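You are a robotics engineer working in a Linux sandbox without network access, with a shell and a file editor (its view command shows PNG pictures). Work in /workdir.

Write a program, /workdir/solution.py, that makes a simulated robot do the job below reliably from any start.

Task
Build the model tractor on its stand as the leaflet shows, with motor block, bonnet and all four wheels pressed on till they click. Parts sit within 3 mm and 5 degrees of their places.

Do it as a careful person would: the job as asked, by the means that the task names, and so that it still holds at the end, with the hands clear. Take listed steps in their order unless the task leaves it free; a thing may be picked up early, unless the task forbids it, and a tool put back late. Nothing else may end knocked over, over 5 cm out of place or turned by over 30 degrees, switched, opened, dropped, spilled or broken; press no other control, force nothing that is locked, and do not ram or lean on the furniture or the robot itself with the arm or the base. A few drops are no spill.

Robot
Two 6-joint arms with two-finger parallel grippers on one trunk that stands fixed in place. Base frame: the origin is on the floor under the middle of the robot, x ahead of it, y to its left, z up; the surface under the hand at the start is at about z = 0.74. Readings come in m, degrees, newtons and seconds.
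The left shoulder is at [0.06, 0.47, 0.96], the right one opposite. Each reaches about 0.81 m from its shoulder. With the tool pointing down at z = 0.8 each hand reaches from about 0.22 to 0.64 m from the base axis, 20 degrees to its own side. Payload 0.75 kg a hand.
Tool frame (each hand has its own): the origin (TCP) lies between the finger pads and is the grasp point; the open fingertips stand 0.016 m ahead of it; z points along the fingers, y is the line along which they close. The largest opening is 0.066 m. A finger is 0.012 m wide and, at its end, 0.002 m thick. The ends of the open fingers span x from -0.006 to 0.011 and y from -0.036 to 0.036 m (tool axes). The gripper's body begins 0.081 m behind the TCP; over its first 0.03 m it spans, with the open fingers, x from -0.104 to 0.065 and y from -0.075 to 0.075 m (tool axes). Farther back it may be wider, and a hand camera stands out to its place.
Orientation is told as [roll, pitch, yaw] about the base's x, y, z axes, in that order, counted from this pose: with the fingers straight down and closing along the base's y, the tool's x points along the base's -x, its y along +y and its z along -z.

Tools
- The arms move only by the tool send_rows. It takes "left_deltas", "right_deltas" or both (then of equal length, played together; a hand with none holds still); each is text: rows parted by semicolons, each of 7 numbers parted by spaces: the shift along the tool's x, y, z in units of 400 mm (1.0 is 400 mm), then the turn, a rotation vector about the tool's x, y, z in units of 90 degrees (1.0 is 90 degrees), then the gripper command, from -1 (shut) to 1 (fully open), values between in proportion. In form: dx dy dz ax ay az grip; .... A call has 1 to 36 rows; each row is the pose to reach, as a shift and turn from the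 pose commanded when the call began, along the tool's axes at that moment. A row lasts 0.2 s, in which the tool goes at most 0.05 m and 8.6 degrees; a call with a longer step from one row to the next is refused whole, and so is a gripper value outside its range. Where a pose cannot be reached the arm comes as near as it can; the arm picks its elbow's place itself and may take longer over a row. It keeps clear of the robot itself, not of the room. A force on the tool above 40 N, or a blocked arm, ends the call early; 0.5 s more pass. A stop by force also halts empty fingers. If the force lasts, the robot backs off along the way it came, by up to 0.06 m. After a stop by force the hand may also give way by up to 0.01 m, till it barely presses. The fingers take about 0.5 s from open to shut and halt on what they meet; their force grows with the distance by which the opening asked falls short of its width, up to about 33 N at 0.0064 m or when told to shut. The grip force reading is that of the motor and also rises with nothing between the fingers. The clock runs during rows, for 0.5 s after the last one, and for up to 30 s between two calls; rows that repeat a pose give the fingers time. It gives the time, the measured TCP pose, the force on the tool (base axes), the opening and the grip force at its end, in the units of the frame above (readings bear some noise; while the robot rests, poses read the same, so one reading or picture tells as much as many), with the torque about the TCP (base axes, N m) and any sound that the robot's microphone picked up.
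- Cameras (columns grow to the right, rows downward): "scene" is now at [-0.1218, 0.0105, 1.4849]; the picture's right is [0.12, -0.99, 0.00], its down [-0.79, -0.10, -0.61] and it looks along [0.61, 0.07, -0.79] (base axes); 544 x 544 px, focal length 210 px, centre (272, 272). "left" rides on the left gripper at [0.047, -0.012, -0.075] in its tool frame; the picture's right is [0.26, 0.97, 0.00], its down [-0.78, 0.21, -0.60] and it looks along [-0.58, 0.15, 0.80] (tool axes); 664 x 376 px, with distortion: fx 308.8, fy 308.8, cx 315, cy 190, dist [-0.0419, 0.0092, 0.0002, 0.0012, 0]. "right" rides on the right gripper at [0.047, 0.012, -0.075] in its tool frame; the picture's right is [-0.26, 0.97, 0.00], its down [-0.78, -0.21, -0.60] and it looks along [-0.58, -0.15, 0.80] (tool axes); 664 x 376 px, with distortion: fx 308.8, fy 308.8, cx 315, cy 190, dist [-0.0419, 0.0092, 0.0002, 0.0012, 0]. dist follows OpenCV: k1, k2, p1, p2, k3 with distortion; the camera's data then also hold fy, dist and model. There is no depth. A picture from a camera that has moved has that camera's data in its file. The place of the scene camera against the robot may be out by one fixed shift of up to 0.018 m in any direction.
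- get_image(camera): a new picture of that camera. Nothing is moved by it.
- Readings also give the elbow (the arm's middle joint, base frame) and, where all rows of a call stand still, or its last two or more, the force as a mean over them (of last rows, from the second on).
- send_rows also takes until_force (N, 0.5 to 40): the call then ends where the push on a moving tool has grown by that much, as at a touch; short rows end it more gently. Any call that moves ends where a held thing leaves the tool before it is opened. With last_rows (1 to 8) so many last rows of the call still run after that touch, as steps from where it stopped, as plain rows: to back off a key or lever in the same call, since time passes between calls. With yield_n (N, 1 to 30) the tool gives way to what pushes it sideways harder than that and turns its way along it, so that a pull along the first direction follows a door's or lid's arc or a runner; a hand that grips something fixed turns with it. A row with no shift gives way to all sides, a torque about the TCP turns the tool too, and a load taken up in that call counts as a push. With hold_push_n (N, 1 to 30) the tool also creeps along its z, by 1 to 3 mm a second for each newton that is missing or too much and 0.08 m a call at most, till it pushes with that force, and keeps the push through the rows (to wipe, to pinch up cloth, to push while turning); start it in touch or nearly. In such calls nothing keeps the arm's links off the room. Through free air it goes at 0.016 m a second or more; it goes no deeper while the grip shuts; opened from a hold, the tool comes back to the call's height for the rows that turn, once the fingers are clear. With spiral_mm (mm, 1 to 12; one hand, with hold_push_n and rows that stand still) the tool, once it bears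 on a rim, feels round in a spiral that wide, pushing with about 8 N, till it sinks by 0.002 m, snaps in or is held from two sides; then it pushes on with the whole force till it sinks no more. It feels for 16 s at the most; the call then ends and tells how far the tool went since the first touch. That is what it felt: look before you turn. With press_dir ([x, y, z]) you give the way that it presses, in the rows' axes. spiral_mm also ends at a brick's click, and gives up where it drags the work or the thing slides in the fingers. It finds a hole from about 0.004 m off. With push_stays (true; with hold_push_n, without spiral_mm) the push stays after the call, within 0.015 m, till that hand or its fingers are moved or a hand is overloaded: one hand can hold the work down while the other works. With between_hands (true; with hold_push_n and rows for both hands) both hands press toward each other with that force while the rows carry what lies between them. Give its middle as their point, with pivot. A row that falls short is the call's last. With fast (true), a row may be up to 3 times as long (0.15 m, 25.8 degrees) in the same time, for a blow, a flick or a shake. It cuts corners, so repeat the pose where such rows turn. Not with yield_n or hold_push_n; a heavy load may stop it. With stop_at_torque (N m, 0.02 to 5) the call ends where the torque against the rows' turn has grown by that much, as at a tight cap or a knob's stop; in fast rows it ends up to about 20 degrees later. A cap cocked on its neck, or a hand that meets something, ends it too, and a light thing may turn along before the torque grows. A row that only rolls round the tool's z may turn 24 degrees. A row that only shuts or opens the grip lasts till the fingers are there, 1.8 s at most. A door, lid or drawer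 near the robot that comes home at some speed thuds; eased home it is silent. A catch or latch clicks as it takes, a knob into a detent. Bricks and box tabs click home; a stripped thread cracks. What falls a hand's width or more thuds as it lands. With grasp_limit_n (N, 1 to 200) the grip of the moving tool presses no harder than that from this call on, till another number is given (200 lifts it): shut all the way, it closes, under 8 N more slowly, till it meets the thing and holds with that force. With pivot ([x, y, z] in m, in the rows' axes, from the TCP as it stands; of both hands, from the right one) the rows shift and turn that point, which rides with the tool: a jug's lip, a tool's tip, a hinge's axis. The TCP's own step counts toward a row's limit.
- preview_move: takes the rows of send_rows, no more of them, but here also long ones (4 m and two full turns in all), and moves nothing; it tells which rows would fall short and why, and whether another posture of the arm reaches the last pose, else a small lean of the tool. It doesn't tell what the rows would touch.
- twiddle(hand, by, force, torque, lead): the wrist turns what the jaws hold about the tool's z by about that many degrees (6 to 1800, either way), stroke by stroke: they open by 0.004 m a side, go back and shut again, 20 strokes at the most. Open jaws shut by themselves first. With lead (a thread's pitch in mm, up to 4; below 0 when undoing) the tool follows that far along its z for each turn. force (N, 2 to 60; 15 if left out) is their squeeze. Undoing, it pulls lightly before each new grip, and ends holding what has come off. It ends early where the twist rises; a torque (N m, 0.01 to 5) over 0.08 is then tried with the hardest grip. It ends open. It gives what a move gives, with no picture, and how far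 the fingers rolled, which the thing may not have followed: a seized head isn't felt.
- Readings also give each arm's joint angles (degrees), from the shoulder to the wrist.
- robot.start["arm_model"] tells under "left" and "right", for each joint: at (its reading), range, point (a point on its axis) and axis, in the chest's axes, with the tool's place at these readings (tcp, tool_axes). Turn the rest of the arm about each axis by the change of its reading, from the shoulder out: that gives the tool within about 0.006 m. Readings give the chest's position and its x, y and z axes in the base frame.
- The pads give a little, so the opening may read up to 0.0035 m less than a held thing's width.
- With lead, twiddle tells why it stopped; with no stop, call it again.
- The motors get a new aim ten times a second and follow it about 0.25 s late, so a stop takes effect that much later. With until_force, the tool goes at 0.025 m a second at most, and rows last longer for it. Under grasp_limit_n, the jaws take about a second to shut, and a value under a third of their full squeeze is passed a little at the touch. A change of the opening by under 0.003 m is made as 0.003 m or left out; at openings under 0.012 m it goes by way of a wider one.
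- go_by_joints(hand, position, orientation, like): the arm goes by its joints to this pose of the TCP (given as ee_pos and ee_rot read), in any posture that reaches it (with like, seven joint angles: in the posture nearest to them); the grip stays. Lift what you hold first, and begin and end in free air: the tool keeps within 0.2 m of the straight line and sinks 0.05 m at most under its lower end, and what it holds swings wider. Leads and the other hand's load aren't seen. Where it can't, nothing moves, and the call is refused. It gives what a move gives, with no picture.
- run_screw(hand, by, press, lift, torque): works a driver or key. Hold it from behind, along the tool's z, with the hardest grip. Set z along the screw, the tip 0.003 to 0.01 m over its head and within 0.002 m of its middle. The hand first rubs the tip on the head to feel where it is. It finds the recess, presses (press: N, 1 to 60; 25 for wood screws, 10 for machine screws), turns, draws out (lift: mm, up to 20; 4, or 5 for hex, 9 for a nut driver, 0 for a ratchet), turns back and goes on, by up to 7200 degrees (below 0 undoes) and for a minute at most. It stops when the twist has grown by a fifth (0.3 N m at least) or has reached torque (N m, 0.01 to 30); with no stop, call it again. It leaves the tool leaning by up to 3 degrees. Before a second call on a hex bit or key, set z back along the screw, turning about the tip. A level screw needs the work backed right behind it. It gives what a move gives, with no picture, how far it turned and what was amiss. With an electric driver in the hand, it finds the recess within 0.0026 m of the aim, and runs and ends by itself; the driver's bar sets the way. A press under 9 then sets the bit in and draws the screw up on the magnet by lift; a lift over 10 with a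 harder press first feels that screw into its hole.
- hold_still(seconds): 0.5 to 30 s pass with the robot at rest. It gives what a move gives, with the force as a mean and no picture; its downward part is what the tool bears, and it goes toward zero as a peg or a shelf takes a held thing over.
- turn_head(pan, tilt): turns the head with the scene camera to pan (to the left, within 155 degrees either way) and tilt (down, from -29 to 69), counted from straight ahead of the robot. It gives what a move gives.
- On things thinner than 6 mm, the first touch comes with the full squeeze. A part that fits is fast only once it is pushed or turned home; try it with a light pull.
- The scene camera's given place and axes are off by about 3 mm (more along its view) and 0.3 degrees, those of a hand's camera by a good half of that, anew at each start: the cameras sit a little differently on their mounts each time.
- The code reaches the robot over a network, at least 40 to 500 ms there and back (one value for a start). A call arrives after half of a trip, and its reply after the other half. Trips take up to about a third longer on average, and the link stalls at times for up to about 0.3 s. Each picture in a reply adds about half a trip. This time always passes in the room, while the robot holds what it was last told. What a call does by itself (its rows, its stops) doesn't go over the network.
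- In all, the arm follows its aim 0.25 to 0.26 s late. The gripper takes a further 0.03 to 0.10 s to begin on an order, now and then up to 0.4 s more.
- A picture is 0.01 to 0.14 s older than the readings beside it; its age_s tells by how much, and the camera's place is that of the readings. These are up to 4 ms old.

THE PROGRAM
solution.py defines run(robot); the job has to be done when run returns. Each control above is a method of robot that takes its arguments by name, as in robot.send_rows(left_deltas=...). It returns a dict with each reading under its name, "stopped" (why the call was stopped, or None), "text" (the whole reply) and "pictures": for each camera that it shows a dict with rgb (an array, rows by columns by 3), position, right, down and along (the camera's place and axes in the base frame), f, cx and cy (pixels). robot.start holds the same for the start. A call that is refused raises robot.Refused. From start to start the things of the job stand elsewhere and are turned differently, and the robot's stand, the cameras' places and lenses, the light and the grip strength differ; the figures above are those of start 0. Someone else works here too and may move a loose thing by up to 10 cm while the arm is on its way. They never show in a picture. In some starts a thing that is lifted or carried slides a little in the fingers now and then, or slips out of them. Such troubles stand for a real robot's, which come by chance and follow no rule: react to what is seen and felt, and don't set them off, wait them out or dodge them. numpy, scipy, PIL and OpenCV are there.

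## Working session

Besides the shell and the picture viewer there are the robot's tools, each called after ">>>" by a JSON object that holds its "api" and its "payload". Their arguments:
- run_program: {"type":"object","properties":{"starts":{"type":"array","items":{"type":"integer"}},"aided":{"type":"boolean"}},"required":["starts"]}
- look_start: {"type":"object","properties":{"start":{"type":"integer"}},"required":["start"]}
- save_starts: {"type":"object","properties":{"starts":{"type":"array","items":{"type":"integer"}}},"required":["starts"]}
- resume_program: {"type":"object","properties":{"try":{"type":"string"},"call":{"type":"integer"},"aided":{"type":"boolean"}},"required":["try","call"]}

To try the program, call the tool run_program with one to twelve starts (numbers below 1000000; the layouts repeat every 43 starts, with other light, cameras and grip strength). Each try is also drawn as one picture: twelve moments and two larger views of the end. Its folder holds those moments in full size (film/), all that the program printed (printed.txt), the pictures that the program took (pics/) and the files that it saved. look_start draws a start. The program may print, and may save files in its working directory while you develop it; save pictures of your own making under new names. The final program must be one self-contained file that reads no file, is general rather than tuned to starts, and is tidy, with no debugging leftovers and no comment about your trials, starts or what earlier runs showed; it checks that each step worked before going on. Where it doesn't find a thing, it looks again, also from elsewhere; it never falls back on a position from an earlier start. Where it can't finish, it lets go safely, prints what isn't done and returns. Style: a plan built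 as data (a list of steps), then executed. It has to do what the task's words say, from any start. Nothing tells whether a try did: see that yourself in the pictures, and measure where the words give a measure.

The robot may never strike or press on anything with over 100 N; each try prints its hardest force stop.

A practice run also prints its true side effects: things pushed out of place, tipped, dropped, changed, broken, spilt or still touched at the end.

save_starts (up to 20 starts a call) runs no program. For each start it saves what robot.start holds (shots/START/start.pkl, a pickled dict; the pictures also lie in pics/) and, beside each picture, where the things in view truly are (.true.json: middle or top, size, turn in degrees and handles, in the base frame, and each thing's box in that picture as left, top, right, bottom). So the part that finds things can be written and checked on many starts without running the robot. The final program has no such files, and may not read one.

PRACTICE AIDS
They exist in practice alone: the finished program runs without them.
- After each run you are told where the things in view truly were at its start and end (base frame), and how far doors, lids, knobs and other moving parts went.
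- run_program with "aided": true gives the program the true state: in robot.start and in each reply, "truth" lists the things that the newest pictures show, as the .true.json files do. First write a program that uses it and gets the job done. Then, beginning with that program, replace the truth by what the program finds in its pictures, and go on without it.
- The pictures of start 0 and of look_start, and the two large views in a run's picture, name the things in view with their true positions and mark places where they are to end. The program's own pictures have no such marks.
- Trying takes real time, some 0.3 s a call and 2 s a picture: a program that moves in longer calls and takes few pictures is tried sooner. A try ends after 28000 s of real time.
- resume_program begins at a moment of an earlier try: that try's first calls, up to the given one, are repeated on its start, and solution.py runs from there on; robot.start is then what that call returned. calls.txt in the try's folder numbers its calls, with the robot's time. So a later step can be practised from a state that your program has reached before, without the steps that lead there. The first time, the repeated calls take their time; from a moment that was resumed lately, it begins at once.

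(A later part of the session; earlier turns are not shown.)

```bash
cd /workdir && cat src/d_vision.py src/h_search.py
```

```text
# ---------------------------------------------------------------- pictures

TABLE, BOARD = 740.0, 749.0


class Picture:
    """A camera picture with its lens, its colours measured against white, and where it was taken from."""

    def __init__(self, data):
        self.rgb = np.array(data['rgb'], np.float32)
        self.height, self.width = self.rgb.shape[:2]
        self.focal = data['f']
        self.matrix = np.array([[data['f'], 0, data['cx']], [0, data.get('fy', data['f']), data['cy']], [0, 0, 1.0]])
        self.lens = np.array(data.get('dist', np.zeros(5)), float)
        self.read_pose = squared_up([data['right'], data['down'], data['along']], np.array(data['position']) * 1000)
        self.pose = self.read_pose
        self.white = np.full(3, 200.0, np.float32)
        self.blocked = np.full((self.height, self.width), np.inf, np.float32)

    def project(self, points):
        """Pixels of points given in the camera's axes."""
        flat = points[..., :2] / np.maximum(points[..., 2:], 1.0)
        x, y = flat[..., 0], flat[..., 1]
        k1, k2, p1, p2, k3 = self.lens
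        r = np.minimum(x * x + y * y, 3.0)
        swell = 1 + r * (k1 + r * (k2 + r * k3))
        bent = np.stack([x * swell + 2 * p1 * x * y + p2 * (r + 2 * x * x),
                         y * swell + 2 * p2 * x * y + p1 * (r + 2 * y * y)], -1)
        return bent * self.matrix.diagonal()[:2] + self.matrix[:2, 2]

    def rays(self, pixels):
        flat = cv2.undistortPoints(np.asarray(pixels, float).reshape(-1, 1, 2), self.matrix, self.lens)[:, 0]
        return unit(np.c_[flat, np.ones(len(flat))])

    def shows(self, pixels, distance=1000.0, margin=3):
        """Which pixels lie in the picture and, at that distance, are not behind anything known."""
        u = np.clip(np.rint(pixels[..., 0]).astype(int), 0, self.width - 1)
        v = np.clip(np.rint(pixels[..., 1]).astype(int), 0, self.height - 1)
        inside = (u >= margin) & (u < self.width - margin) & (v >= margin) & (v < self.height - margin)
        return inside & (self.blocked[v, u] > distance)

    def block(self, model, where):
        """Notes how far away a known thing is in each pixel that it covers."""
        in_camera = inverse(self.pose) @ where
        corners = self.project(apply(in_camera, model.corners))
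        left, top = np.maximum(corners.min(0) - 8, 0).astype(int)
        right, bottom = np.minimum(corners.max(0) + 8, (self.width, self.height)).astype(int)
        if right > left + 2 and bottom > top + 2 and apply(in_camera, model.corners)[:, 2].max() > 0:
            grid = np.mgrid[top:bottom:2, left:right:2][::-1].transpose(1, 2, 0) + 0.5
            depth = model.cast(inverse(in_camera)[:3, 3], self.rays(grid) @ in_camera[:3, :3])[0].astype(np.float32)
            depth = depth.reshape(grid.shape[:2]).repeat(2, 0).repeat(2, 1)[:bottom - top, :right - left]
            patch = self.blocked[top:bottom, left:right]
            np.minimum(patch, cv2.erode(depth, np.ones((5, 5))), out=patch)

    def without(self, things):
        """A copy in which these things count as blocking the view."""
        picture = copy.copy(self)
        picture.blocked = self.blocked.copy()
        for thing in things:
            picture.block(thing.model, thing.pose)
        return picture

    def pixels_of(self, points):
        return self.project(apply(inverse(self.pose), points))

    def ground(self, pixels, height=TABLE):
        """Where the rays through these pixels meet a level plane."""
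        rays = self.rays(pixels) @ self.pose[:3, :3].T
        return self.pose[:3, 3] + rays * ((height - self.pose[2, 3]) / np.minimum(rays[:, 2:], -0.01))

    def grid(self, step):
        return np.mgrid[step // 2:self.height:step, step // 2:self.width:step][::-1].transpose(1, 2, 0)

    def sample(self, pixels):
        return cv2.remap(self.rgb, pixels.astype(np.float32), None, cv2.INTER_LINEAR, borderMode=cv2.BORDER_REPLICATE)

    def restore_red(self):
        """Where the red is clipped, gives warm colours the red that goes with their green and blue."""
        red, green, blue = np.moveaxis(self.rgb / self.white, -1, 0)
        warmth = np.clip(0.6 * np.log((green + 0.05) / (blue + 0.05)), 0, 0.15)
        clipped = np.clip((self.rgb[..., 0] - 238) / 10, 0, 1)
        self.rgb[..., 0] += clipped * np.maximum(green * np.exp(warmth) - red, 0) * self.white[0]

    def tones(self, rgb):
        """Log brightness and two log colour ratios against white."""
        r, g, b = np.moveaxis(np.log((rgb + 6) / (self.white + 6) + 0.03), -1, 0)
        return np.stack([(r + g + b) / 3, r - g, g - b], -1)


def likeness(tones, colours, shade=0.0):
    """From 0 to 1: how well tones fit the colours with these indices, which may lie in some shade."""
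    miss = tones - COLOUR_MEANS[colours]
    miss[..., 0] -= np.clip(miss[..., 0], -shade, 0)
    miss /= COLOUR_SPREADS[colours]
    return (1 + (miss * miss).sum(-1) / 8) ** -3


def colour_evidence(tones):
    """For each colour, the log odds against the table and the boards."""
    fits = likeness(tones[..., None, :], np.arange(len(COLOURS))) * COLOUR_PEAKS
    return np.log((fits + 0.02) / (fits[..., -2:].max(-1, keepdims=True) + 0.02)).astype(np.float32)


@dataclass
class Edges:
    """Visible edge points of a model, in its own axes, with the colours on either side."""
    points: np.ndarray
    across: np.ndarray
    inner: np.ndarray
    outer: np.ndarray
    trust: np.ndarray
    source: tuple


def visible_edges(picture, model, in_camera, others=(), spacing=3.0):
    """others: (model, pose in the camera) of things that may hide the model or lie behind it."""
    eye = inverse(in_camera)[:3, 3]
    points, across, outline, edge, share = model.edges(eye, spacing / picture.focal)
    seen = apply(in_camera, points)
    keep = picture.shows(picture.project(seen), np.linalg.norm(seen, axis=1) - 1.5) & (seen[:, 2] > 25)
    points, across, outline, edge, share = (a[keep] for a in (points, across, outline, edge, share))
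    owner = model.owner[edge]
    rays = points + across * 0.2 - eye
    distance = np.linalg.norm(rays, axis=1)
    rays = unit(rays)
    depth, hit, normal = model.cast(eye, rays, owner)
    inner, outer = model.colours[owner], np.where(hit < 0, -1, model.colours[hit])
    for other, other_in_camera in others:
        relative = inverse(other_in_camera) @ in_camera
        other_depth, other_hit, _ = other.cast(apply(relative, eye), rays @ relative[:3, :3].T)
        outer = np.where(other_depth < depth, other.colours[other_hit], outer)
        depth = np.minimum(depth, other_depth)
    outer = np.where(outline, outer, inner)
    flush = np.einsum('eij,ej->ei', model.sides[edge], normal).max(1) > 0.9
    seam = outline & (outer == inner) & (depth < distance + 1.5) & flush
    keep = (depth > distance - 0.8 - model.radii[owner]) & ~seam
    trust = np.where(outer == inner, np.where(outline, 0.5, 0.35), 1.0)
    return Edges(points[keep], across[keep], inner[keep], outer[keep], trust[keep], (edge[keep], share[keep]))


def match_edges(picture, edges, in_camera, span):
    """Seeks each edge within span pixels across itself. Gives the offsets, their worth and their Jacobian."""
    seen = apply(in_camera, edges.points)
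    pixels = picture.project(seen)
    nudged = [picture.project(seen + axis * 0.01) for axis in in_camera[:3, :3].T]
    moves = (np.stack(nudged, -1) - pixels[..., None]) / 0.01
    sight = unit(edges.points - inverse(in_camera)[:3, 3])
    along = unit(np.einsum('nij,nj->ni', moves, np.cross(sight, edges.across)))
    normal = along[:, ::-1] * [1, -1]
    normal *= np.sign(np.einsum('ni,nij,nj->n', normal, moves, edges.across))[:, None]
    steps = np.arange(-span - 3, span + 4)
    line = pixels[:, None] + normal[:, None] * steps[:, None]
    rgb = sum(picture.sample(line + along[:, None] * side) for side in (-1.2, 0, 1.2)) / 3
    slope = np.linalg.norm(rgb[:, 2:] - rgb[:, :-2], axis=2)[:, 1:-1]
    before, here, after = slope[:, :-2], slope[:, 1:-1], slope[:, 2:]
    fine = 0.5 * (before - after) / np.minimum(before - 2 * here + after, -1e-6)
    offsets = steps[3:-3] + np.clip(fine, -0.5, 0.5)
    contrast = here / (rgb[:, 3:-3].mean(2) + 40)
    worth = contrast ** 2 / (contrast ** 2 + 0.15 ** 2) * ((here >= before) & (here > after))
    tones = picture.tones(rgb)
    inside = likeness(tones, edges.inner[:, None], 0.7)
    outside = np.where(edges.outer[:, None] < 0, 1 - 0.8 * likeness(tones, edges.inner[:, None]),
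                       likeness(tones, edges.outer[:, None], 0.7))
    worth *= (0.1 + 0.9 * np.sqrt(inside[:, 1:-5])) * (0.1 + 0.9 * np.sqrt(outside[:, 5:-1]))
    worth *= picture.shows(line[:, 3:-3], np.linalg.norm(seen, axis=1)[:, None] - 1.5)
    best = (worth * np.exp(-(offsets / span) ** 2)).argmax(1)
    rows = np.arange(len(best))
    gradient = np.einsum('ni,nij->nj', normal, moves)
    return offsets[rows, best], worth[rows, best], np.c_[gradient, np.cross(edges.points, gradient)]


@dataclass
class Fit:
    """A model's pose in the camera, how firmly the edges hold it, and the share of them that was found."""
    in_camera: np.ndarray
    information: np.ndarray
    support: float
    edges: int


def fit_edges(picture, model, expected, covariance, spans, start=None, others=(), more_pictures=()):
    """Draws the model onto the picture's edges, held toward the expected pose by the covariance."""
    fit = Fit(expected if start is None else start, np.zeros((6, 6)), 0.0, 0)
    prior = np.linalg.inv(covariance)
    for span in spans:
        matches = []
        for view in (picture, *more_pictures):
            in_view = inverse(view.pose) @ picture.pose @ fit.in_camera
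            edges = visible_edges(view, model, in_view, others)
            if len(edges.points) >= 8:
                matches.append((*match_edges(view, edges, in_view, span), edges.trust))
        if not matches:
            return Fit(fit.in_camera, np.zeros((6, 6)), 0.0, 0)
        offsets, worth, jacobian, trust = map(np.concatenate, zip(*matches))
        worth = worth * trust
        pull = prior @ untwist(inverse(fit.in_camera) @ expected)
        step = np.zeros(6)
        for pass_number in range(1, 6):
            weights = worth / (1 + ((offsets - jacobian @ step) / max(0.8, span / pass_number)) ** 2) ** 2
            weights *= 2 / np.sqrt(1 + weights.sum() / 4)
            information = (jacobian.T * weights) @ jacobian
            step = np.linalg.solve(information + prior + spread(0.1, 60), (jacobian.T * weights) @ offsets + pull)
        found = worth * np.exp(-(offsets - jacobian @ step) ** 2 / 1.5)
        fit = Fit(fit.in_camera @ twist(step), information, found.sum() / trust.sum(), len(worth))
    return fit


# ---------------------------------------------------------------- searching a picture


def edge_field(image, scale):
    """Edge strength from 0 to 1 as a vector at twice the edge's angle."""
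    across, down = (cv2.Sobel(image, cv2.CV_32F, dx, 1 - dx, scale=0.25) for dx in (1, 0))
    strength = (across * across + down * down).sum(2) + scale ** 2
    return np.dstack([(across * across - down * down).sum(2), 2 * (across * down).sum(2)]) / strength[..., None]


class Window:
    """The picture round one line of sight, as evidence for each colour and for edges."""

    def __init__(self, picture, centre, half_width, cell):
        self.axes, self.cell = swing(Z, unit(centre)), float(cell)
        self.half, self.pitch = int(half_width / cell), cell / np.linalg.norm(centre)
        steps = np.arange(-self.half, self.half + 1) * self.pitch
        self.rays = apply(self.axes, unit(np.dstack([*np.meshgrid(steps, steps), np.ones((len(steps),) * 2)])))
        pixels = picture.project(self.rays * 1000)
        blurred = cv2.GaussianBlur(picture.rgb, (0, 0), max(0.5, 0.45 * self.pitch * picture.focal))
        rgb = cv2.remap(blurred, pixels.astype(np.float32), None, cv2.INTER_LINEAR)
        shown = cv2.erode(picture.shows(pixels, np.linalg.norm(centre) + 150).astype(np.float32), None)[..., None]
        self.evidence = colour_evidence(picture.tones(rgb)) * shown
        self.edges = cv2.GaussianBlur(edge_field(np.log(rgb + 40), 0.15) * shown, (0, 0), 0.7)

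    def match(self, model, in_camera, slide=True):
        """The best score for the model, slid across the window if asked, and its pose there."""
        middle = apply(in_camera, model.middle)
        reach = min(self.half, int(model.reach / np.linalg.norm(middle) / self.pitch) + 3) if slide else self.half
        if slide:
            in_camera = swing(unit(middle), self.axes[:3, 2]) @ in_camera
        rays = self.rays[self.half - reach:self.half + reach + 1, self.half - reach:self.half + reach + 1]
        _, hit, normal = model.cast(inverse(in_camera)[:3, 3], rays.reshape(-1, 3) @ in_camera[:3, :3])
        colour = np.where(hit < 0, -1, model.colours[hit]).reshape(rays.shape[:2])
        used = np.unique(model.colours)
        layers = (colour[..., None] == used).astype(np.float32)
        drawing = np.dstack([layers, 0.25 * normal.reshape(rays.shape) * (colour[..., None] >= 0)]).astype(np.float32)
        template = np.dstack([layers * self.cell ** 2, edge_field(drawing, 0.4) * self.cell * 12])
        image = np.dstack([self.evidence[..., used], self.edges])
        scores = sum(cv2.matchTemplate(image[..., i], template[..., i], cv2.TM_CCORR) for i in range(image.shape[2]))
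        row, column = np.unravel_index(scores.argmax(), scores.shape)
        return scores.max(), swing(self.axes[:3, 2], self.rays[row + reach, column + reach]) @ in_camera


# ---------------------------------------------------------------- finding the parts


def from_above(picture, height):
    """The pixel of each cell of the table at this height, and which cells the picture shows."""
    points = apply(inverse(picture.pose), np.dstack([CELLS, np.full(CELLS.shape[:2], height)]))
    pixels = picture.project(points)
    distance = np.linalg.norm(points, axis=2)
    shown = picture.shows(pixels, distance + 150) & (points[..., 2] > 0.6 * distance) & (distance < 450)
    shown &= picture.pose[2, 3] - height > 0.5 * distance
    return np.where(shown[..., None], pixels, 0).astype(np.float32), shown


def blurred(image, sigma):
    return cv2.GaussianBlur(image.astype(np.float32), (0, 0), sigma)


def corner_strength(picture):
    """High where sharp edges of several directions lie close together, as on a part and not on a shadow or a rim."""
    field = edge_field(np.log(picture.rgb + 40), 0.2) * cv2.erode(np.isinf(picture.blocked).astype(np.float32), np.ones((7, 7)))[..., None]
    strength = np.linalg.norm(field, axis=2)
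    return blurred(strength ** 2, 9) - np.linalg.norm(blurred(field * strength[..., None], 9), axis=2)


class Ground:
    """The table from above: where it is bare, where the boards lie, and where a part may be set down."""

    def __init__(self):
        self.seen, self.bare, self.wood, self.plain = np.zeros((4, *CELLS.shape[:2]), np.float32)

    def add(self, picture):
        pixels, shown = from_above(picture, (TABLE + BOARD) / 2)
        tones = picture.tones(picture.sample(pixels))
        bare, wood = (likeness(cv2.blur(tones, (2, 2)), COLOUR_NAMES.index(name)) > 0.12 for name in ('table', 'wood'))
        even = abs(tones[..., 0] - cv2.medianBlur(tones[..., 0], 5)) < 0.1
        for tally, cells in ((self.seen, True), (self.bare, bare), (self.wood, wood), (self.plain, (bare | wood) & even)):
            tally += shown & cells

    def most(self, tally, share=0.5):
        return (tally > share * self.seen).astype(np.uint8)

    @property
    def front(self):
        """The x of the table's near edge."""
        share = (self.bare + self.wood).sum(1) / (self.seen.sum(1) + 30)
        return CELLS[np.argmax(np.convolve(share > 0.5, np.ones(5))[4:] == 5), 0, 0] + CELL

    @property
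    def boards(self):
        """The cells that the boards cover, with their rims."""
        wood = cv2.morphologyEx(self.most(self.wood), cv2.MORPH_OPEN, np.ones((7, 7)))
        outlines = cv2.findContours(wood, cv2.RETR_EXTERNAL, cv2.CHAIN_APPROX_SIMPLE)[0]
        boards = np.zeros_like(wood)
        for outline in sorted(outlines, key=cv2.contourArea)[-2:]:
            cv2.fillConvexPoly(boards, np.rint(cv2.boxPoints(cv2.minAreaRect(outline))).astype(np.int32), 1)
        return cv2.dilate(boards, None) > 0

    def heights(self):
        """How low a hand may go over each cell. It stays high over the far corners, which are no part of the job."""
        boards = self.boards
        across = CELLS[0, boards.any(0), 1]
        outside = (CELLS[..., 1] > across.max(initial=300) + 20) | (CELLS[..., 1] < across.min(initial=-300) - 60)
        return np.where(outside & (CELLS[..., 0] > self.front + 255), TABLE + 100, np.where(boards, BOARD, TABLE))

    def level_room(self):
        """For each cell, how far the plain ground of one height reaches round it."""
        plain = self.most(self.plain, 0.6) & (CELLS[..., 0] > self.front) & (self.heights() < TABLE + 50)
        boards = self.boards
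        levels = (~boards, cv2.erode(boards.astype(np.uint8), np.ones((7, 7))))
        return sum(cv2.distanceTransform(plain & level, cv2.DIST_L2, 5) for level in levels) * CELL


def candidates(pictures, kind, front, count):
    """Places on the table where a small thing with the colours of this kind shows in all views, the likeliest first."""
    colour, corners, seen = np.zeros((3, *CELLS.shape[:2]), np.float32)
    for picture in pictures:
        pixels, shown = from_above(picture, BOARD + 8)
        shown &= CELLS[..., 0] > front
        colour[shown] += colour_evidence(picture.tones(picture.sample(pixels)[shown]))[:, kind.model.main_colour].clip(0)
        corners += np.sqrt(cv2.remap(corner_strength(picture), pixels, None, cv2.INTER_LINEAR).clip(0)) * shown
        seen += shown
    colour, corners = (blurred(tally / (seen + 0.3), 2.5) for tally in (colour, corners))
    colour, corners = ((tally - blurred(tally, 12)).clip(0) for tally in (colour, corners))
    strength = corners * (colour + 0.05) * np.interp(CELLS[..., 0], front + np.array([370, 440]), (1, 0))
    peaks = np.argwhere((strength == cv2.dilate(strength, np.ones((15, 15)))) & (strength > 1e-4))
    return [np.r_[CELLS[tuple(peak)], BOARD + 8] for peak in sorted(peaks, key=lambda peak: -strength[tuple(peak)])[:count]]


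def best_views(pictures, point, reach, count):
    """The pictures that show most of a ball round the point, from nearest."""
    ball = point + reach * unit(np.array(list(itertools.product((-1, 0, 1), (-1, 0, 1), (0, 1))), float))

    def worth(picture):
        seen = apply(inverse(picture.pose), ball)
        distance = np.linalg.norm(point - picture.pose[:3, 3])
        return (picture.shows(picture.project(seen), distance + 150) & (seen[:, 2] > 0)).mean() ** 3 * 250 / distance

    return [picture for picture in sorted(pictures, key=worth)[::-1][:count] if worth(picture) > 0.08]


@dataclass
class Sighting:
    """A pose that may explain some pictures, and the share of its edges that they show."""
    score: float
    pose: np.ndarray
    support: float = 0.0


def ranked(sightings):
    return sorted(sightings, key=lambda sighting: -sighting.score)


class Search:
    """Seeks how a part of one kind lies near a point, in the two pictures that show that place best."""

    def __init__(self, pictures, kind, point):
        self.kind, self.model, self.point = kind, kind.model, point
        self.pictures = best_views(pictures, point, self.model.reach, 2)
        self.windows = [Window(picture, apply(inverse(picture.pose), point), 1.3 * self.model.reach + 25,
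                               max(1.4, self.model.reach / 15)) for picture in self.pictures]

    def slid(self, where):
        """Slides a pose to its best place in each picture, and puts it where those lines of sight meet."""
        middle = apply(where, self.model.middle)
        lowest = apply(where, self.model.extremes)[:, 2].min()
        weight, pull, scores = np.outer(Z, Z) * 0.08, Z * 0.08 * (middle[2] - lowest + BOARD - 4), []
        for picture, window in zip(self.pictures, self.windows):
            score, in_camera = window.match(self.model, inverse(picture.pose) @ where)
            sight = picture.pose[:3, :3] @ unit(apply(in_camera, self.model.middle))
            across = np.eye(3) - np.outer(sight, sight)
            weight, pull, scores = weight + across, pull + across @ picture.pose[:3, 3], scores + [score]
        return Sighting(np.mean(scores), moved(where, np.linalg.solve(weight, pull) - middle))

    def climbed(self, sighting):
        sighting = self.slid(sighting.pose)
        for degrees, axis in itertools.product((18, 11, 6), np.eye(3)):
            middle = shift(*apply(sighting.pose, self.model.middle))
            turned = [middle @ turn(axis, side * degrees) @ inverse(middle) @ sighting.pose for side in SIDES]
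            sighting = ranked([sighting, *map(self.slid, turned)])[0]
        return sighting

    def polished(self, where):
        """Fits a pose to the edges, and tells how well it then explains the pictures."""
        model, (main, *rest) = self.model, self.pictures
        loose, slack = (adjoint(shift(*model.middle)) @ spread(*by) @ adjoint(shift(*model.middle)).T for by in ((5, 12), (1, 1)))
        where = main.pose @ fit_edges(main, model, inverse(main.pose) @ where, loose, (8, 6, 5, 4, 3), more_pictures=rest).in_camera
        fits = [fit_edges(picture, model, inverse(picture.pose) @ where, slack, (3, 2)) for picture in self.pictures]
        scores = [Window(picture, apply(fit.in_camera, model.middle), model.reach + 5, max(0.8, model.reach / 30))
                  .match(model, fit.in_camera, slide=False)[0] for picture, fit in zip(self.pictures, fits)]
        support = sum(fit.support * fit.edges for fit in fits) / max(1, sum(fit.edges for fit in fits))
        upright = 1.1 if where[2, 2] > 0.85 else 1.0
        return Sighting(np.mean(scores) * (0.3 + support) * upright, where, support)

    def guesses(self, count):
        """The best few of the poses in which the part can rest, turned all ways."""
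        turns = [turn(Z, yaw) @ lying for lying, _ in self.kind.rests for yaw in range(0, 360, 20)] if self.pictures else []
        tries = ranked(self.slid(self.kind.standing(turned, *self.point[:2], BOARD)) for turned in self.kind.unlike(turns, 10))
        distinct = self.kind.unlike([guess.pose for guess in tries], 35)[:count]
        return [guess for guess in tries if any(guess.pose is where for where in distinct)]

    def refined(self, guesses):
        climbs = ranked(map(self.climbed, guesses))
        return ranked(self.polished(guess.pose) for guess in climbs[:3] + guesses)[0]

    def right_way_round(self, sighting):
        """Compares all the ways in which the part could fill much the same space. The best comes first."""
        for _ in range(3):
            ways = ranked([sighting] + [self.polished(sighting.pose @ flip) for flip in self.kind.flips])
            if ways[0].score < 1.05 * sighting.score:
                break
            sighting = ways[0]
        return ways
```

```bash
cd /workdir && cat src/b_solids.py src/c0_colours.py src/c1_models.py dev/hooks.py dev/hooks2.py dev/build.py
```

```text
# ---------------------------------------------------------------- solid models


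@dataclass
class Solid:
    """A convex body lofted through rings of corners and grown by a radius."""
    rings: np.ndarray
    colour: str
    radius: float = 0.0
    creased: bool = True

    def at(self, matrix):
        return Solid(apply(matrix, self.rings), self.colour, self.radius, self.creased)


def box(x0, x1, y0, y1, z0, z1, colour, radius=0.0):
    (x0, x1), (y0, y1), (z0, z1) = [(min(p) + radius, max(p) - radius) for p in ((x0, x1), (y0, y1), (z0, z1))]
    rings = [[(x0, y0, z), (x1, y0, z), (x1, y1, z), (x0, y1, z)] for z in (z0, z1)]
    return Solid(np.array(rings, float), colour, radius, min(x1 - x0, y1 - y0, z1 - z0) + 2 * radius > 1.5)


def lathe(foot, axis, profile, colour, sides=14):
    """A round body about an axis through foot; profile lists (height, radius)."""
    around = np.arange(sides) * 2 * np.pi / sides
    grow = 2 / (1 + np.cos(np.pi / sides))
    rings = [np.c_[grow * r * np.cos(around), grow * r * np.sin(around), np.full(sides, h)] for h, r in profile]
    thick = abs(profile[-1][0] - profile[0][0]) > 1.5
    return Solid(np.array(rings), colour, 0.0, thick).at(shift(*foot) @ swing(Z, unit(np.array(axis, float))))


def rod(start, end, radius, colour):
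    step = np.subtract(end, start).astype(float)
    solid = lathe(start, step, [(0, radius), (np.linalg.norm(step), radius)], colour, 10)
    solid.creased = False
    return solid


def prism(outline, y0, y1, colour, radius=0.0):
    """A convex outline in x and z, drawn out along y."""
    return Solid(np.array([[(x, y, z) for x, z in outline] for y in (y0, y1)], float), colour, radius)


def peg(x, y, z, radius=2.5, height=8.0, axis=Z):
    return lathe((x, y, z), axis, [(0, radius), (height - 2.5, radius), (height, radius * 0.55)], 'steel', 12)


def spot(place, axis, radius, colour, sides=14):
    return lathe(place, axis, [(0, radius), (0.15, radius)], colour, sides)


class Model:
    """Solids made ready for ray casting and for finding their visible edges."""

    def __init__(self, solids):
        self.solids = solids
        self.planes, ends, sides, owner, count = [], [], [], [], 0
        for index, solid in enumerate(solids):
            rings = solid.rings
            levels, n = rings.shape[:2]
            following = np.roll(rings, -1, 1)
            bands = np.cross(following[1:] - rings[:-1], rings[1:] - following[:-1]).reshape(-1, 3)
            caps = np.cross(rings[[0, -1]], following[[0, -1]]).sum(1)
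            normals = unit(np.vstack([bands, caps]))
            middles = np.vstack([(rings[:-1] + following[:-1] + rings[1:] + following[1:]).reshape(-1, 3) / 4,
                                 rings[[0, -1]].mean(1)])
            normals *= np.where(((middles - rings.mean((0, 1))) * normals).sum(1) < 0, -1, 1)[:, None]
            self.planes.append((normals, (normals * middles).sum(1) + solid.radius))
            corner = np.arange(levels * n).reshape(levels, n)
            face = np.vstack([np.full(n, len(bands)), corner[:-1], np.full(n, len(bands) + 1)])
            ends.append(count + np.c_[np.r_[corner.ravel(), corner[:-1].ravel()],
                                      np.r_[np.roll(corner, -1, 1).ravel(), corner[1:].ravel()]])
            sides.append(normals[np.c_[np.r_[face[:-1].ravel(), corner[:-1].ravel()],
                                       np.r_[face[1:].ravel(), np.roll(corner[:-1], 1, 1).ravel()]]])
            owner.append(np.full(len(ends[-1]), index))
            count += levels * n
        self.corners = np.vstack([s.rings.reshape(-1, 3) for s in solids])
        self.ends, self.sides, self.owner = np.vstack(ends), np.vstack(sides), np.concatenate(owner)
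        self.radii = np.array([s.radius for s in solids])
        self.colours = np.array([COLOUR_NAMES.index(s.colour) for s in solids])
        self.creased = (np.array([s.creased for s in solids])[self.owner]
                        & ((self.sides[:, 0] * self.sides[:, 1]).sum(1) < 0.5))
        self.middles = np.array([s.rings.mean((0, 1)) for s in solids])
        self.reaches = self.radii + [np.linalg.norm(s.rings - m, axis=2).max() for s, m in zip(solids, self.middles)]
        self.middle = (self.corners.min(0) + self.corners.max(0)) / 2
        self.reach = np.linalg.norm(self.corners - self.middle, axis=1).max()
        sharp = np.flatnonzero(self.creased)
        for side in (0, 1):
            beside = (self.corners[self.ends[sharp]].mean(1) - self.sides[sharp, 1 - side] * 0.3
                      + self.sides[sharp, side] * (0.2 + self.radii[self.owner[sharp], None]))
            self.creased[sharp[self.distance(beside) < 0]] = False

    def cast(self, eye, rays, skip=None):
        """Depth, solid and surface normal where each unit ray first meets the model."""
        depth, hit, normal = np.full(len(rays), np.inf), np.full(len(rays), -1), np.zeros((len(rays), 3))
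        offsets = self.middles - eye
        near = offsets @ rays.T > np.sqrt(np.maximum((offsets ** 2).sum(1) - self.reaches ** 2, 0))[:, None]
        near[(offsets ** 2).sum(1) < self.reaches ** 2] = True
        if skip is not None:
            near[skip, np.arange(len(rays))] = False
        for index in np.flatnonzero(near.any(1)):
            which = np.flatnonzero(near[index])
            normals, heights = self.planes[index]
            slope = normals @ rays[which].T + 1e-12
            reach = (heights - normals @ eye)[:, None] / slope
            entries = np.where(slope < 0, reach, -np.inf)
            enter = entries.max(0)
            nearer = (enter < np.where(slope > 0, reach, np.inf).min(0)) & (enter > 0) & (enter < depth[which])
            which = which[nearer]
            depth[which], hit[which], normal[which] = enter[nearer], index, normals[entries[:, nearer].argmax(0)]
        return depth, hit, normal

    def edges(self, eye, spacing):
        """Points on the outlines and creases seen from eye, spacing radians apart, hidden or not."""
        a, b = self.corners[self.ends[:, 0]], self.corners[self.ends[:, 1]]
        sight = (a + b) / 2 - eye
        distance = np.linalg.norm(sight, axis=1)
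        facing = np.einsum('eij,ej->ei', self.sides, sight) / distance[:, None]
        outline = (facing[:, 0] < 0) != (facing[:, 1] < 0)
        usable = outline | (self.creased & (facing.max(1) < -0.15))
        length = np.linalg.norm(np.cross(b - a, sight), axis=1) / distance ** 2 * usable
        total = np.cumsum(length)
        marks = np.arange(spacing / 2, total[-1], spacing)
        edge = np.searchsorted(total, marks)
        share = 1 - (total[edge] - marks) / length[edge]
        along = (b - a)[edge]
        points = a[edge] + along * share[:, None]
        bisector = unit(self.sides[edge].sum(1))
        across = unit(np.cross(along, points - eye))
        across *= np.where((across * bisector).sum(1) < 0, -1, 1)[:, None]
        points += np.where(outline[edge, None], across, bisector) * self.radii[self.owner[edge], None]
        return points, across, outline[edge], edge, share

    def distance(self, points):
        """For each point about how far it lies outside the model (below zero inside)."""
        gaps = np.linalg.norm(points[:, None] - self.middles, axis=2) - self.reaches
        result = np.full(len(points), 15.0)
        for index in np.flatnonzero((gaps < 15).any(0)):
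            which = np.flatnonzero(gaps[:, index] < 15)
            normals, heights = self.planes[index]
            result[which] = np.minimum(result[which], (points[which] @ normals.T - heights).max(1))
        return result

    @cached_property
    def main_colour(self):
        return np.bincount(self.colours, [ConvexHull(s.rings.reshape(-1, 3)).area for s in self.solids]).argmax()

    @cached_property
    def hull(self):
        ways = unit(np.array(list(itertools.product((-1, 0, 1), repeat=3)), float))
        return ConvexHull(np.vstack([(s.rings.reshape(-1, 1, 3) + ways * s.radius).reshape(-1, 3) for s in self.solids]))

    @cached_property
    def extremes(self):
        return self.hull.points[self.hull.vertices]

    @cached_property
    def shell(self):
        """Points all over the model's surface."""
        a, b = self.corners[self.ends[:, 0]], self.corners[self.ends[:, 1]]
        a, b = (end + unit(self.sides.sum(1)) * self.radii[self.owner, None] for end in (a, b))
        edges = np.vstack([np.linspace(p, q, 2 + int(np.linalg.norm(q - p) / 2.5)) for p, q in zip(a, b)])
        axes = [np.arange(low + 1, high, 4.0) for low, high in zip(edges.min(0), edges.max(0))]
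        grid = np.array(np.meshgrid(*axes)).reshape(3, -1).T
        points = np.vstack([edges[self.distance(edges) > -0.5], grid[abs(self.distance(grid) + 2) < 2]])
        return points[np.unique(np.rint(points / 2), axis=0, return_index=True)[1]]
# ---------------------------------------------------------------- what the things look like

# Log brightness, log red over green and log green over blue against the table's white: mean and spread of each.
COLOURS = {
    'blue': (-0.75, 0.45, -0.09, 0.06, -0.26, 0.07),
    'frame': (-0.75, 0.50, 0.00, 0.035, -0.05, 0.045),
    'black': (-1.40, 0.45, 0.07, 0.07, 0.05, 0.10),
    'steel': (-0.60, 0.55, 0.02, 0.11, 0.05, 0.10),
    'teal': (-0.80, 0.45, -0.70, 0.30, -0.02, 0.06),
    'grey': (-0.52, 0.35, 0.035, 0.045, 0.01, 0.07),
    'cream': (-0.45, 0.42, 0.10, 0.05, 0.25, 0.08),
    'yellow': (-0.60, 0.45, 0.29, 0.10, 0.90, 0.25),
    'brown': (-1.08, 0.40, 0.44, 0.11, 0.22, 0.11),
    'red': (-0.85, 0.40, 0.75, 0.16, 0.45, 0.18),
    'copper': (-1.05, 0.35, 0.40, 0.14, 0.28, 0.16),
    'orange': (-0.55, 0.35, 0.30, 0.18, 0.38, 0.22),
    'bars': (-1.00, 0.50, 0.11, 0.08, 0.20, 0.15),
    'pipe': (-0.70, 0.35, 0.06, 0.07, 0.07, 0.11),
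    'table': (-0.05, 0.35, 0.00, 0.025, 0.00, 0.035),
    'wood': (-0.18, 0.35, 0.15, 0.035, 0.24, 0.055),
}
COLOUR_NAMES = list(COLOURS)
COLOUR_MEANS = np.array(list(COLOURS.values()), np.float32)[:, 0::2]
COLOUR_SPREADS = np.array(list(COLOURS.values()), np.float32)[:, 1::2]


COLOUR_PEAKS = (COLOUR_SPREADS[-1].prod() / COLOUR_SPREADS.prod(1)) ** 0.25


# ---------------------------------------------------------------- the kit
# The tractor's axes: x to its front, y to its left, z up from the table under the middle of the stand.
# Each part has its origin on its socket face and goes on along its own -z.

SIDES = (1, -1)


def slab(x0, x1, half_width, z0, z1, colour, radius=0.0):
    return box(x0, x1, -half_width, half_width, z0, z1, colour, radius)


def socket(x, y, radius=2.7):
    return spot((x, y, 0), -Z, radius, 'black', 10)


def tube(points, radius, colour):
    return [rod(a, b, radius, colour) for a, b in zip(points, points[1:])]


def chassis():
    solids = [slab(-105.0, 105.0, 62.0, 0, 8.0, 'blue', 0.4), slab(-9, 75.9, 12.9, 52.8, 66.0, 'frame', 1),
              slab(73, 96.5, 12.0, 48.6, 56.0, 'frame', 0.8), slab(-93.3, -8.7, 15.2, 52.1, 80.2, 'frame', 2.8),
              slab(-105.4, -93, 4.8, 56.0, 59.0, 'black', 0.5), slab(54.3, 62.3, 33.0, 44.0, 52.0, 'frame', 0.8),
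              peg(5.0, 0, 66), peg(41.0, 0, 66, 4.0), peg(-54.6, 0, 80), peg(-66.6, 0, 80)]
    for x in (-61.0, 26.0):
        solids += [lathe((x, 0, 8), Z, [(0, 11.3), (4.8, 6.0)], 'steel', 20), rod((x, 0, 12), (x, 0, 53), 5.8, 'steel')]
    for side in SIDES:
        out = side * Y
        solids += [box(-75.0, -47.0, side * 13, side * 34.7, 74.3, 80.2, 'frame', 0.8),
                   box(-32.8, -8.4, side * 15, side * 32.5, 57.5, 59.9, 'black', 0.4),
                   lathe((-61, 0, 66), out, [(15, 10.7), (35.0, 8.0)], 'frame', 18),
                   lathe((-61, 0, 66), out, [(35, 6.0), (37.3, 6.0)], 'steel', 18),
                   lathe((58.3, 0, 48), out, [(32, 5.9), (34.3, 5.9)], 'steel', 18),
                   peg(-61, side * 37.3, 66, 3, 17.2, out), peg(58.3, side * 34.3, 48, 3, 11.3, out)]
        solids += [peg(x, side * y, z) for x, y, z in ((64.3, 7.1, 66), (87.7, 6.6, 56), (-20.0, 6.8, 80),
                                                       (-86.3, 9.1, 80), (-69.1, 27.3, 80), (-53.0, 27.3, 80))]
    return solids


def motor():
    solids = [slab(-28.8, 28.8, 11.9, 0, 22.0, 'grey', 1.2), slab(-26.6, 26.6, 9.7, 20, 30.0, 'grey', 1.2),
              peg(15.0, 0, 30, 3.0), peg(-15.0, 0, 30, 2.0), socket(18, 0, 4.1), socket(-18, 0),
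              rod((-20.8, 11.8, 19.1), (20.8, 11.8, 19.1), 2.1, 'copper'),
              rod((-23.7, 11.2, 7.0), (-8.0, 11.2, 7.0), 3.0, 'black'), rod((15.9, 11.3, 3.1), (15.9, 11.3, 12.4), 2.7, 'cream')]
    return solids + [rod((x, 11.8, 19), (x, 11.8, 25.2), 1.5, 'copper') for x in np.linspace(-19.3, 19.3, 4)]


def grille():
    solids = [slab(-7.7, 7.7, 15.0, 0, 30.0, 'cream', 1.2), slab(7.5, 8.6, 11.8, 3.2, 27.2, 'bars')]
    for side in SIDES:
        solids += [lathe((0, side * 18.2, 21.0), X, [(2.2, 0.7), (5.4, 3.3), (8.1, 3.6)], 'black'), socket(0, side * 7.1)]
    return solids


COLUMN = shift(-4.9, 0, 30) @ turn(Y, -24.2) @ shift(z=6.1)


def dash():
    column = [lathe((0, 0, 0), Z, [(-8, 4.1), (0, 4.1)], 'black'), peg(0, 0, 0)]
    return [slab(-9.9, 9.9, 14.9, 0, 30.0, 'teal', 1.8), slab(-10.3, -9.9, 11.9, 17.2, 26.8, 'bars'),
            lathe((4.6, -8.7, 30), Z, [(0, 2.0), (1.6, 2.0)], 'steel'), socket(0, 6.8), socket(0, -6.8),
            *(solid.at(COLUMN) for solid in column)]


def bonnet():
    def section(x, half_width, height, radius):
        shoulder = [(x, half_width - radius + radius * np.cos(t), height - radius + radius * np.sin(t))
                    for t in np.radians([0, 30, 60, 90])]
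        half = [(x, half_width, 0)] + shoulder
        return half + [(x, -y, z) for x, y, z in half[::-1]]

    sections = [section(-40.5, 16.0, 14.0, 5.6), section(34.0, 16.0, 14.0, 5.6), section(37.3, 15.5, 13.2, 5.6),
                section(39.7, 14.2, 11.0, 4.5), section(40.5, 12.4, 8.0, 2.8)]
    stripes = [box(-36.0, 32.0, side * 15.9, side * 16.4, 3.0, 5.5, 'cream') for side in SIDES]
    return [Solid(np.array(sections, float), 'teal'), peg(-16.3, -4.6, 14), peg(18.7, 4.6, 14),
            socket(6.5, 0, 3.2), socket(-23.5, 0, 2.2), *stripes]


def wheel(radius, width, rim, bevel):
    tread = [(0, radius - bevel), (bevel, radius), (width - bevel, radius), (width, radius - bevel)]
    return [lathe((0, 0, 0), Z, tread, 'black', 36), spot((0, 0, 0), -Z, rim, 'cream', 28),
            spot((0, 0, width), Z, rim, 'cream', 28), spot((0, 0, -0.2), -Z, 3.1, 'black')]


def rear_wheel():
    return wheel(41.8, 21.0, 27.0, 4.0)


def front_wheel():
    return wheel(23.9, 13.0, 15.5, 2.6)


def ballast():
    plates = [box(-8.9, 8.9, y - 2.3, y + 2.3, 0, 17.8, 'yellow', 0.6) for y in np.linspace(-14.7, 14.7, 6)]
    return plates + [slab(-8.2, 8.2, 16, 0, 16.2, 'yellow'), socket(0, 6.6), socket(0, -6.6)]


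def seat():
    back = slab(-2.5, 2.5, 13.8, 0, 17.0, 'brown', 1.9).at(shift(-12.3, 0, 18.0) @ turn(Y, -2.6))
    return [slab(-11.4, 11.4, 7.9, 0, 12.5, 'black', 0.8), slab(-13.1, 13.2, 15.0, 12.5, 18.6, 'brown', 2.5), back,
            socket(6, 0), socket(-6, 0)]


def mudguard():
    outer, inner = ([(r * np.sin(t), r * np.cos(t) - 13.8) for t in np.radians(np.linspace(-35.5, 35.5, 9))]
                    for r in (48.2, 46.6))
    roof = [prism([inner[i], outer[i], outer[i + 1], inner[i + 1]], 7.1, 24.6, 'teal') for i in range(8)]
    return [box(-13.9, 13.9, -7.1, 7.1, 0, 14.6, 'teal', 1), prism(inner + [(12.5, 0), (-12.5, 0)], 7.1, 8.9, 'teal'),
            lathe((0, 15.7, 34.4), Z, [(0, 1.9), (1.6, 1.9)], 'orange'), socket(8, 0), socket(-8, 0), *roof]


def roll_bar():
    half = [(16.1, 10), (16.1, 34.0), (21.6, 46.5), (21.6, 70.8), (19.8, 75.2), (15.4, 77.0)]
    points = [(0, y, z) for y, z in half] + [(0, -y, z) for y, z in half[::-1]]
    return [slab(-5.0, 5.0, 19.1, 0, 10.8, 'black', 0.6), *tube(points, 2.8, 'black')]


def steering_wheel():
    rim = [(14.7 * np.cos(t), 14.7 * np.sin(t), 15.4) for t in np.linspace(0, 2 * np.pi, 19)]
    return [lathe((0, 0, 0), Z, [(0, 4.9), (11.7, 4.9)], 'black', 16), *tube(rim, 1.5, 'black')]


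def air_cleaner():
    return [lathe((0, 0, 0), Z, [(0, 5.8), (15.2, 5.8)], 'red', 18), socket(0, 0),
            lathe((0, 0, 0), Z, [(15.1, 7.9), (20.4, 7.9), (21.4, 5.5), (22.0, 2)], 'red', 18)]


def exhaust():
    return [lathe((0, 0, 0), Z, [(0, 6.1), (27.4, 6.1), (30.9, 2.5)], 'pipe', 16),
            lathe((0, 0, 0), Z, [(30.9, 2.5), (47.6, 2.5)], 'pipe'), socket(0, 0)]


def fingers(gap):
    """Both fingers in the tool's axes."""
    tip, middle, root = ([(x0, inner, z), (x1, inner, z), (x1, outer, z), (x0, outer, z)] for z, x0, x1, inner, outer in
                         ((16.4, -2.0, 8.0, 0, 1.7), (-30, -18.5, 17.6, 4.5, 21.3), (-70, -33.0, 26.1, 8.3, 34.5)))
    finger = [Solid(np.array([tip, middle]), 'black'), Solid(np.array([middle, root]), 'black'),
              lathe((15.2, 6, -53.2), Y, [(0, 13.3), (18.9, 13.3)], 'black', 16)]
    return [solid.at(np.diag([1, side, 1, 1]) @ shift(y=gap / 2)) for side in SIDES for solid in finger]


def hand(gap):
    """Fingers, rail, camera, motor housing and wrist."""
    return fingers(gap) + [slab(-36, 36, 78, -135, -70, 'black'), slab(25, 68, 28, -92, -60, 'black'),
                           slab(-108, -30, 35, -160, -81, 'black'), slab(-38, 38, 38, -240, -130, 'black')]


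# ================================================================ dev hooks
import pickle, time, os, sys, traceback, copy, glob
np.set_printoptions(precision=2, suppress=True, linewidth=170)
LOG = dict(calls=[], pics=[], fits=[], marks=[], base=0)
_out = open('dev.txt', 'w', buffering=1)
def ncall(): return LOG['base'] + len(LOG['calls'])
def say(*a):
    print('%4.0f #%d' % (LOG.get('t', 0), ncall()), *[np.round(x, 2) if isinstance(x, float) else x for x in a], file=_out)
class Proxy:
    def __init__(s, r): s.r = r; s.start = r.start; s.Refused = r.Refused; s.truth = {}; s.all_truth = []
    def __getattr__(s, name):
        def call(**kw):
            rep = getattr(s.r, name)(**kw)
            LOG['calls'].append((name, kw, {k: v for k, v in rep.items() if k != 'pictures'}))
            LOG['t'] = rep.get('time_s', LOG.get('t', 0))
            if rep.get('truth') is not None: s.truth = rep['truth']; s.all_truth += list(s.truth)
            extra = [l for l in rep['text'].split('\n') if l.strip() and not l.startswith(('left_', 'right_', 'left joints', 'right joints', 'chest', 'time_s', 'head pan', 'stops so far'))]
            if extra and name != 'get_image': say('   >>', ' | '.join(extra)[:400])
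            if name == 'get_image': LOG['pics'].append(dict(pic={k: v for k, v in rep['pictures'][kw['camera']].items() if k != 'rgb'}, cam=kw['camera'], truth=rep.get('truth'), call=ncall(), fits=[]))
            return rep
        return call
_develop = Rig.develop
def develop(self, arm, picture):
    _develop(self, arm, picture)
    if LOG['pics']: LOG['pics'][-1].update(pose=picture.pose, white=picture.white, gap=arm.gap, mount=arm.camera.local, read=arm.read, tool=arm.pose, other=(self.other(arm).pose, self.other(arm).gap))
    picture.number = len(LOG['pics']) - 1
    return picture
Rig.develop = develop
_absorb = Belief.absorb
def absorb(self, viewer, frame, fit):
    exp, cov, _ = self.relation(viewer, frame); name = frame.kind.name if hasattr(frame, 'kind') else 'fingers'
    c = shift(*frame.model.middle) if hasattr(frame, 'model') else np.eye(4)
    d = untwist(inverse(exp @ c) @ fit.in_camera @ c)
    _absorb(self, viewer, frame, fit)
    if not fit.edges: return
    LOG['pics'][-1]['fits'].append((name, fit.in_camera, fit.support)); LOG['pics'][-1]['pose2'] = viewer.pose
    say('  saw', viewer.parent.name[0], name, fit.support, fit.edges, d[:3].round(1), np.degrees(d[3:]).round(1))
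Belief.absorb = absorb
class Pk(pickle.Pickler):
    def persistent_id(s, o):
        if isinstance(o, Proxy): return 'robot'
        if isinstance(o, type) and globals().get(o.__name__) is o and o.__module__ == Rig.__module__: return o.__name__
        if isinstance(o, Kind): return next(k for k, v in globals().items() if v is o)
def checkpoint(state, tag):
    Pk(open(f'ck_{ncall()}.pkl', 'wb')).dump(state); say('CHECKPOINT', tag, ncall())
def restore(robot, run, call):
    class U(pickle.Unpickler):
        def persistent_load(s, k): return robot if k == 'robot' else globals()[k]
    LOG['base'] = call
    return U(open(glob.glob(f'/workdir/runs/{run}*/ck_{call}.pkl')[0], 'rb')).load()
def guarded(fn):
    def run(robot):
        t = time.time(); c = time.process_time()
        try: fn(Proxy(robot))
        except Exception: say(traceback.format_exc()); print('EXC', traceback.format_exc()[-80:])
        finally:
            pickle.dump(LOG, open('log.pkl', 'wb')); say('real', time.time() - t, 'cpu', time.process_time() - c)
    return run
NAMES={'grey motor block':MOTOR,'radiator grille':GRILLE,'dash and fuel tank':DASH,'teal bonnet':BONNET,'rear tractor wheel':REAR_WHEEL,'front tractor wheel':FRONT_WHEEL,'front ballast':BALLAST,'brown tractor seat':SEAT,'mudguard':MUDGUARD,'roll bar':ROLL_BAR,'steering wheel':STEERING_WHEEL,'air cleaner':AIR_CLEANER,'exhaust stack':EXHAUST,'tractor chassis on its stand':CHASSIS}
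def brief(x):
    if isinstance(x,Thing): return f'{x.kind.name}@{x.middle.round()} tilt{angle(x.pose[:3,2],Z):.0f} yaw{heading(x.pose):.0f}'
    if isinstance(x,Arm): return x.name
    if isinstance(x,Hold): return f'Hold({x.cost:.0f} {x.arm.name} w{x.width} tcp{x.tool[:3,3].round()} z{x.tool[:3,2].round(2)} x{x.tool[:3,0].round(1)} inpart z{(inverse(x.where)@x.tool)[:3,2].round(1)} y{(inverse(x.where)@x.tool)[:3,1].round(1)} p{(inverse(x.where)@x.tool)[:3,3].round()})' if x.arm else 'NOHOLD'
    if isinstance(x,(bool,np.bool_,float,int,str)): return str(x)
    if isinstance(x,tuple): return ','.join(map(brief,x))
    return ''
def traced(cls,name,before=True):
    f=getattr(cls,name)
    def g(self,*a,**k):
        t=time.process_time()
        if before: say('>',name,*[brief(x) for x in a])
        try: r=f(self,*a,**k)
        except Trouble as e: say('!',name,e); raise
        say('<',name,brief(r),*[brief(x) for x in a if isinstance(x,Thing)],'cpu%.1f'%(time.process_time()-t)); return r
    setattr(cls,name,g)
for n in('pick','put','insert','press'): traced(Builder,n,False)
for n in('inspect','survey'): traced(Builder,n,False)
for n in('spot',): traced(Builder,n,False)
for n in('pick','stop'): traced(Planner,n,False)
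_measure=Bench.measure
def measure(self,arm,picture,thing,*a,**k):
    before=inverse(arm.camera.pose)@thing.pose
    r=_measure(self,arm,picture,thing,*a,**k)
    LOG['pics'][picture.number].setdefault('tried',[]).append((thing.kind.name,before,inverse(arm.camera.pose)@thing.pose,r,[(p.kind.name,p.place) for p in self.parts if p.fitted] if thing is self.chassis else []))
    if not r: say('  NOT SEEN',arm.name,thing.kind.name)
    return r
Bench.measure=measure
_attach=Builder.attach
def attach(self,part,place): part.place=place; _attach(self,part,place)
Builder.attach=attach
_align=Builder.align
def align(self,arm,goal,back,point,tol):
    n=len(LOG['calls']); cmd=Rig.command; trail=[]
    def c(rig,arm,*a,**k): r=cmd(rig,arm,*a,**k); trail.append(str((apply(arm.pose,point)-apply(goal,point)).round(1))+'%.1f'%apart(arm.pose,goal)[1]); return r
    Rig.command=c
    try: r=_align(self,arm,goal,back,point,tol)
    finally: Rig.command=cmd
    say('  align',r,*trail); return r
Builder.align=align
_grip=Rig.grip
def grip(self,arm,o): _grip(self,arm,o); say('  grip',o,'gap',arm.gap,self.reply[arm.name+'_finger_force'])
Rig.grip=grip
def truth_of(robot,kind): return [(np.array(t['centre'])*1000,t.get('yaw'),t.get('tilt')) for t in robot.truth if NAMES.get(t['name']) is kind]
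def quick_spot(self,part,pictures,near=None):
    taken=[p.middle for p in self.parts if p.found]
    pts=[np.array(t['centre'])*1000 for t in self.rig.robot.all_truth[::-1] if NAMES.get(t['name']) is part.kind]
    pts=[p for p in pts if all(np.linalg.norm(p-q)>25 for q in taken)]
    if not pts: return _spot(self,part,pictures,near)
    search=Search(pictures,part.kind,pts[0])
    if not search.pictures: return False
    best=search.refined(search.guesses(2)); part.found=True
    part.restart(None,best.pose,spread(4,6),best.pose); return True
_spot=Builder.spot
import sys; sys.path.insert(0,'/workdir/dev')
from lib import *
s=src()
if len(sys.argv)>1:
    s+=open(D+'dev/hooks.py').read()+'\n'+''.join(open(D+'dev/'+f).read()+'\n' for f in sys.argv[1:])
open(D+'solution.py','w').write(s); compile(s,'solution.py','exec'); print('built',s.count('\n'),'lines')
```

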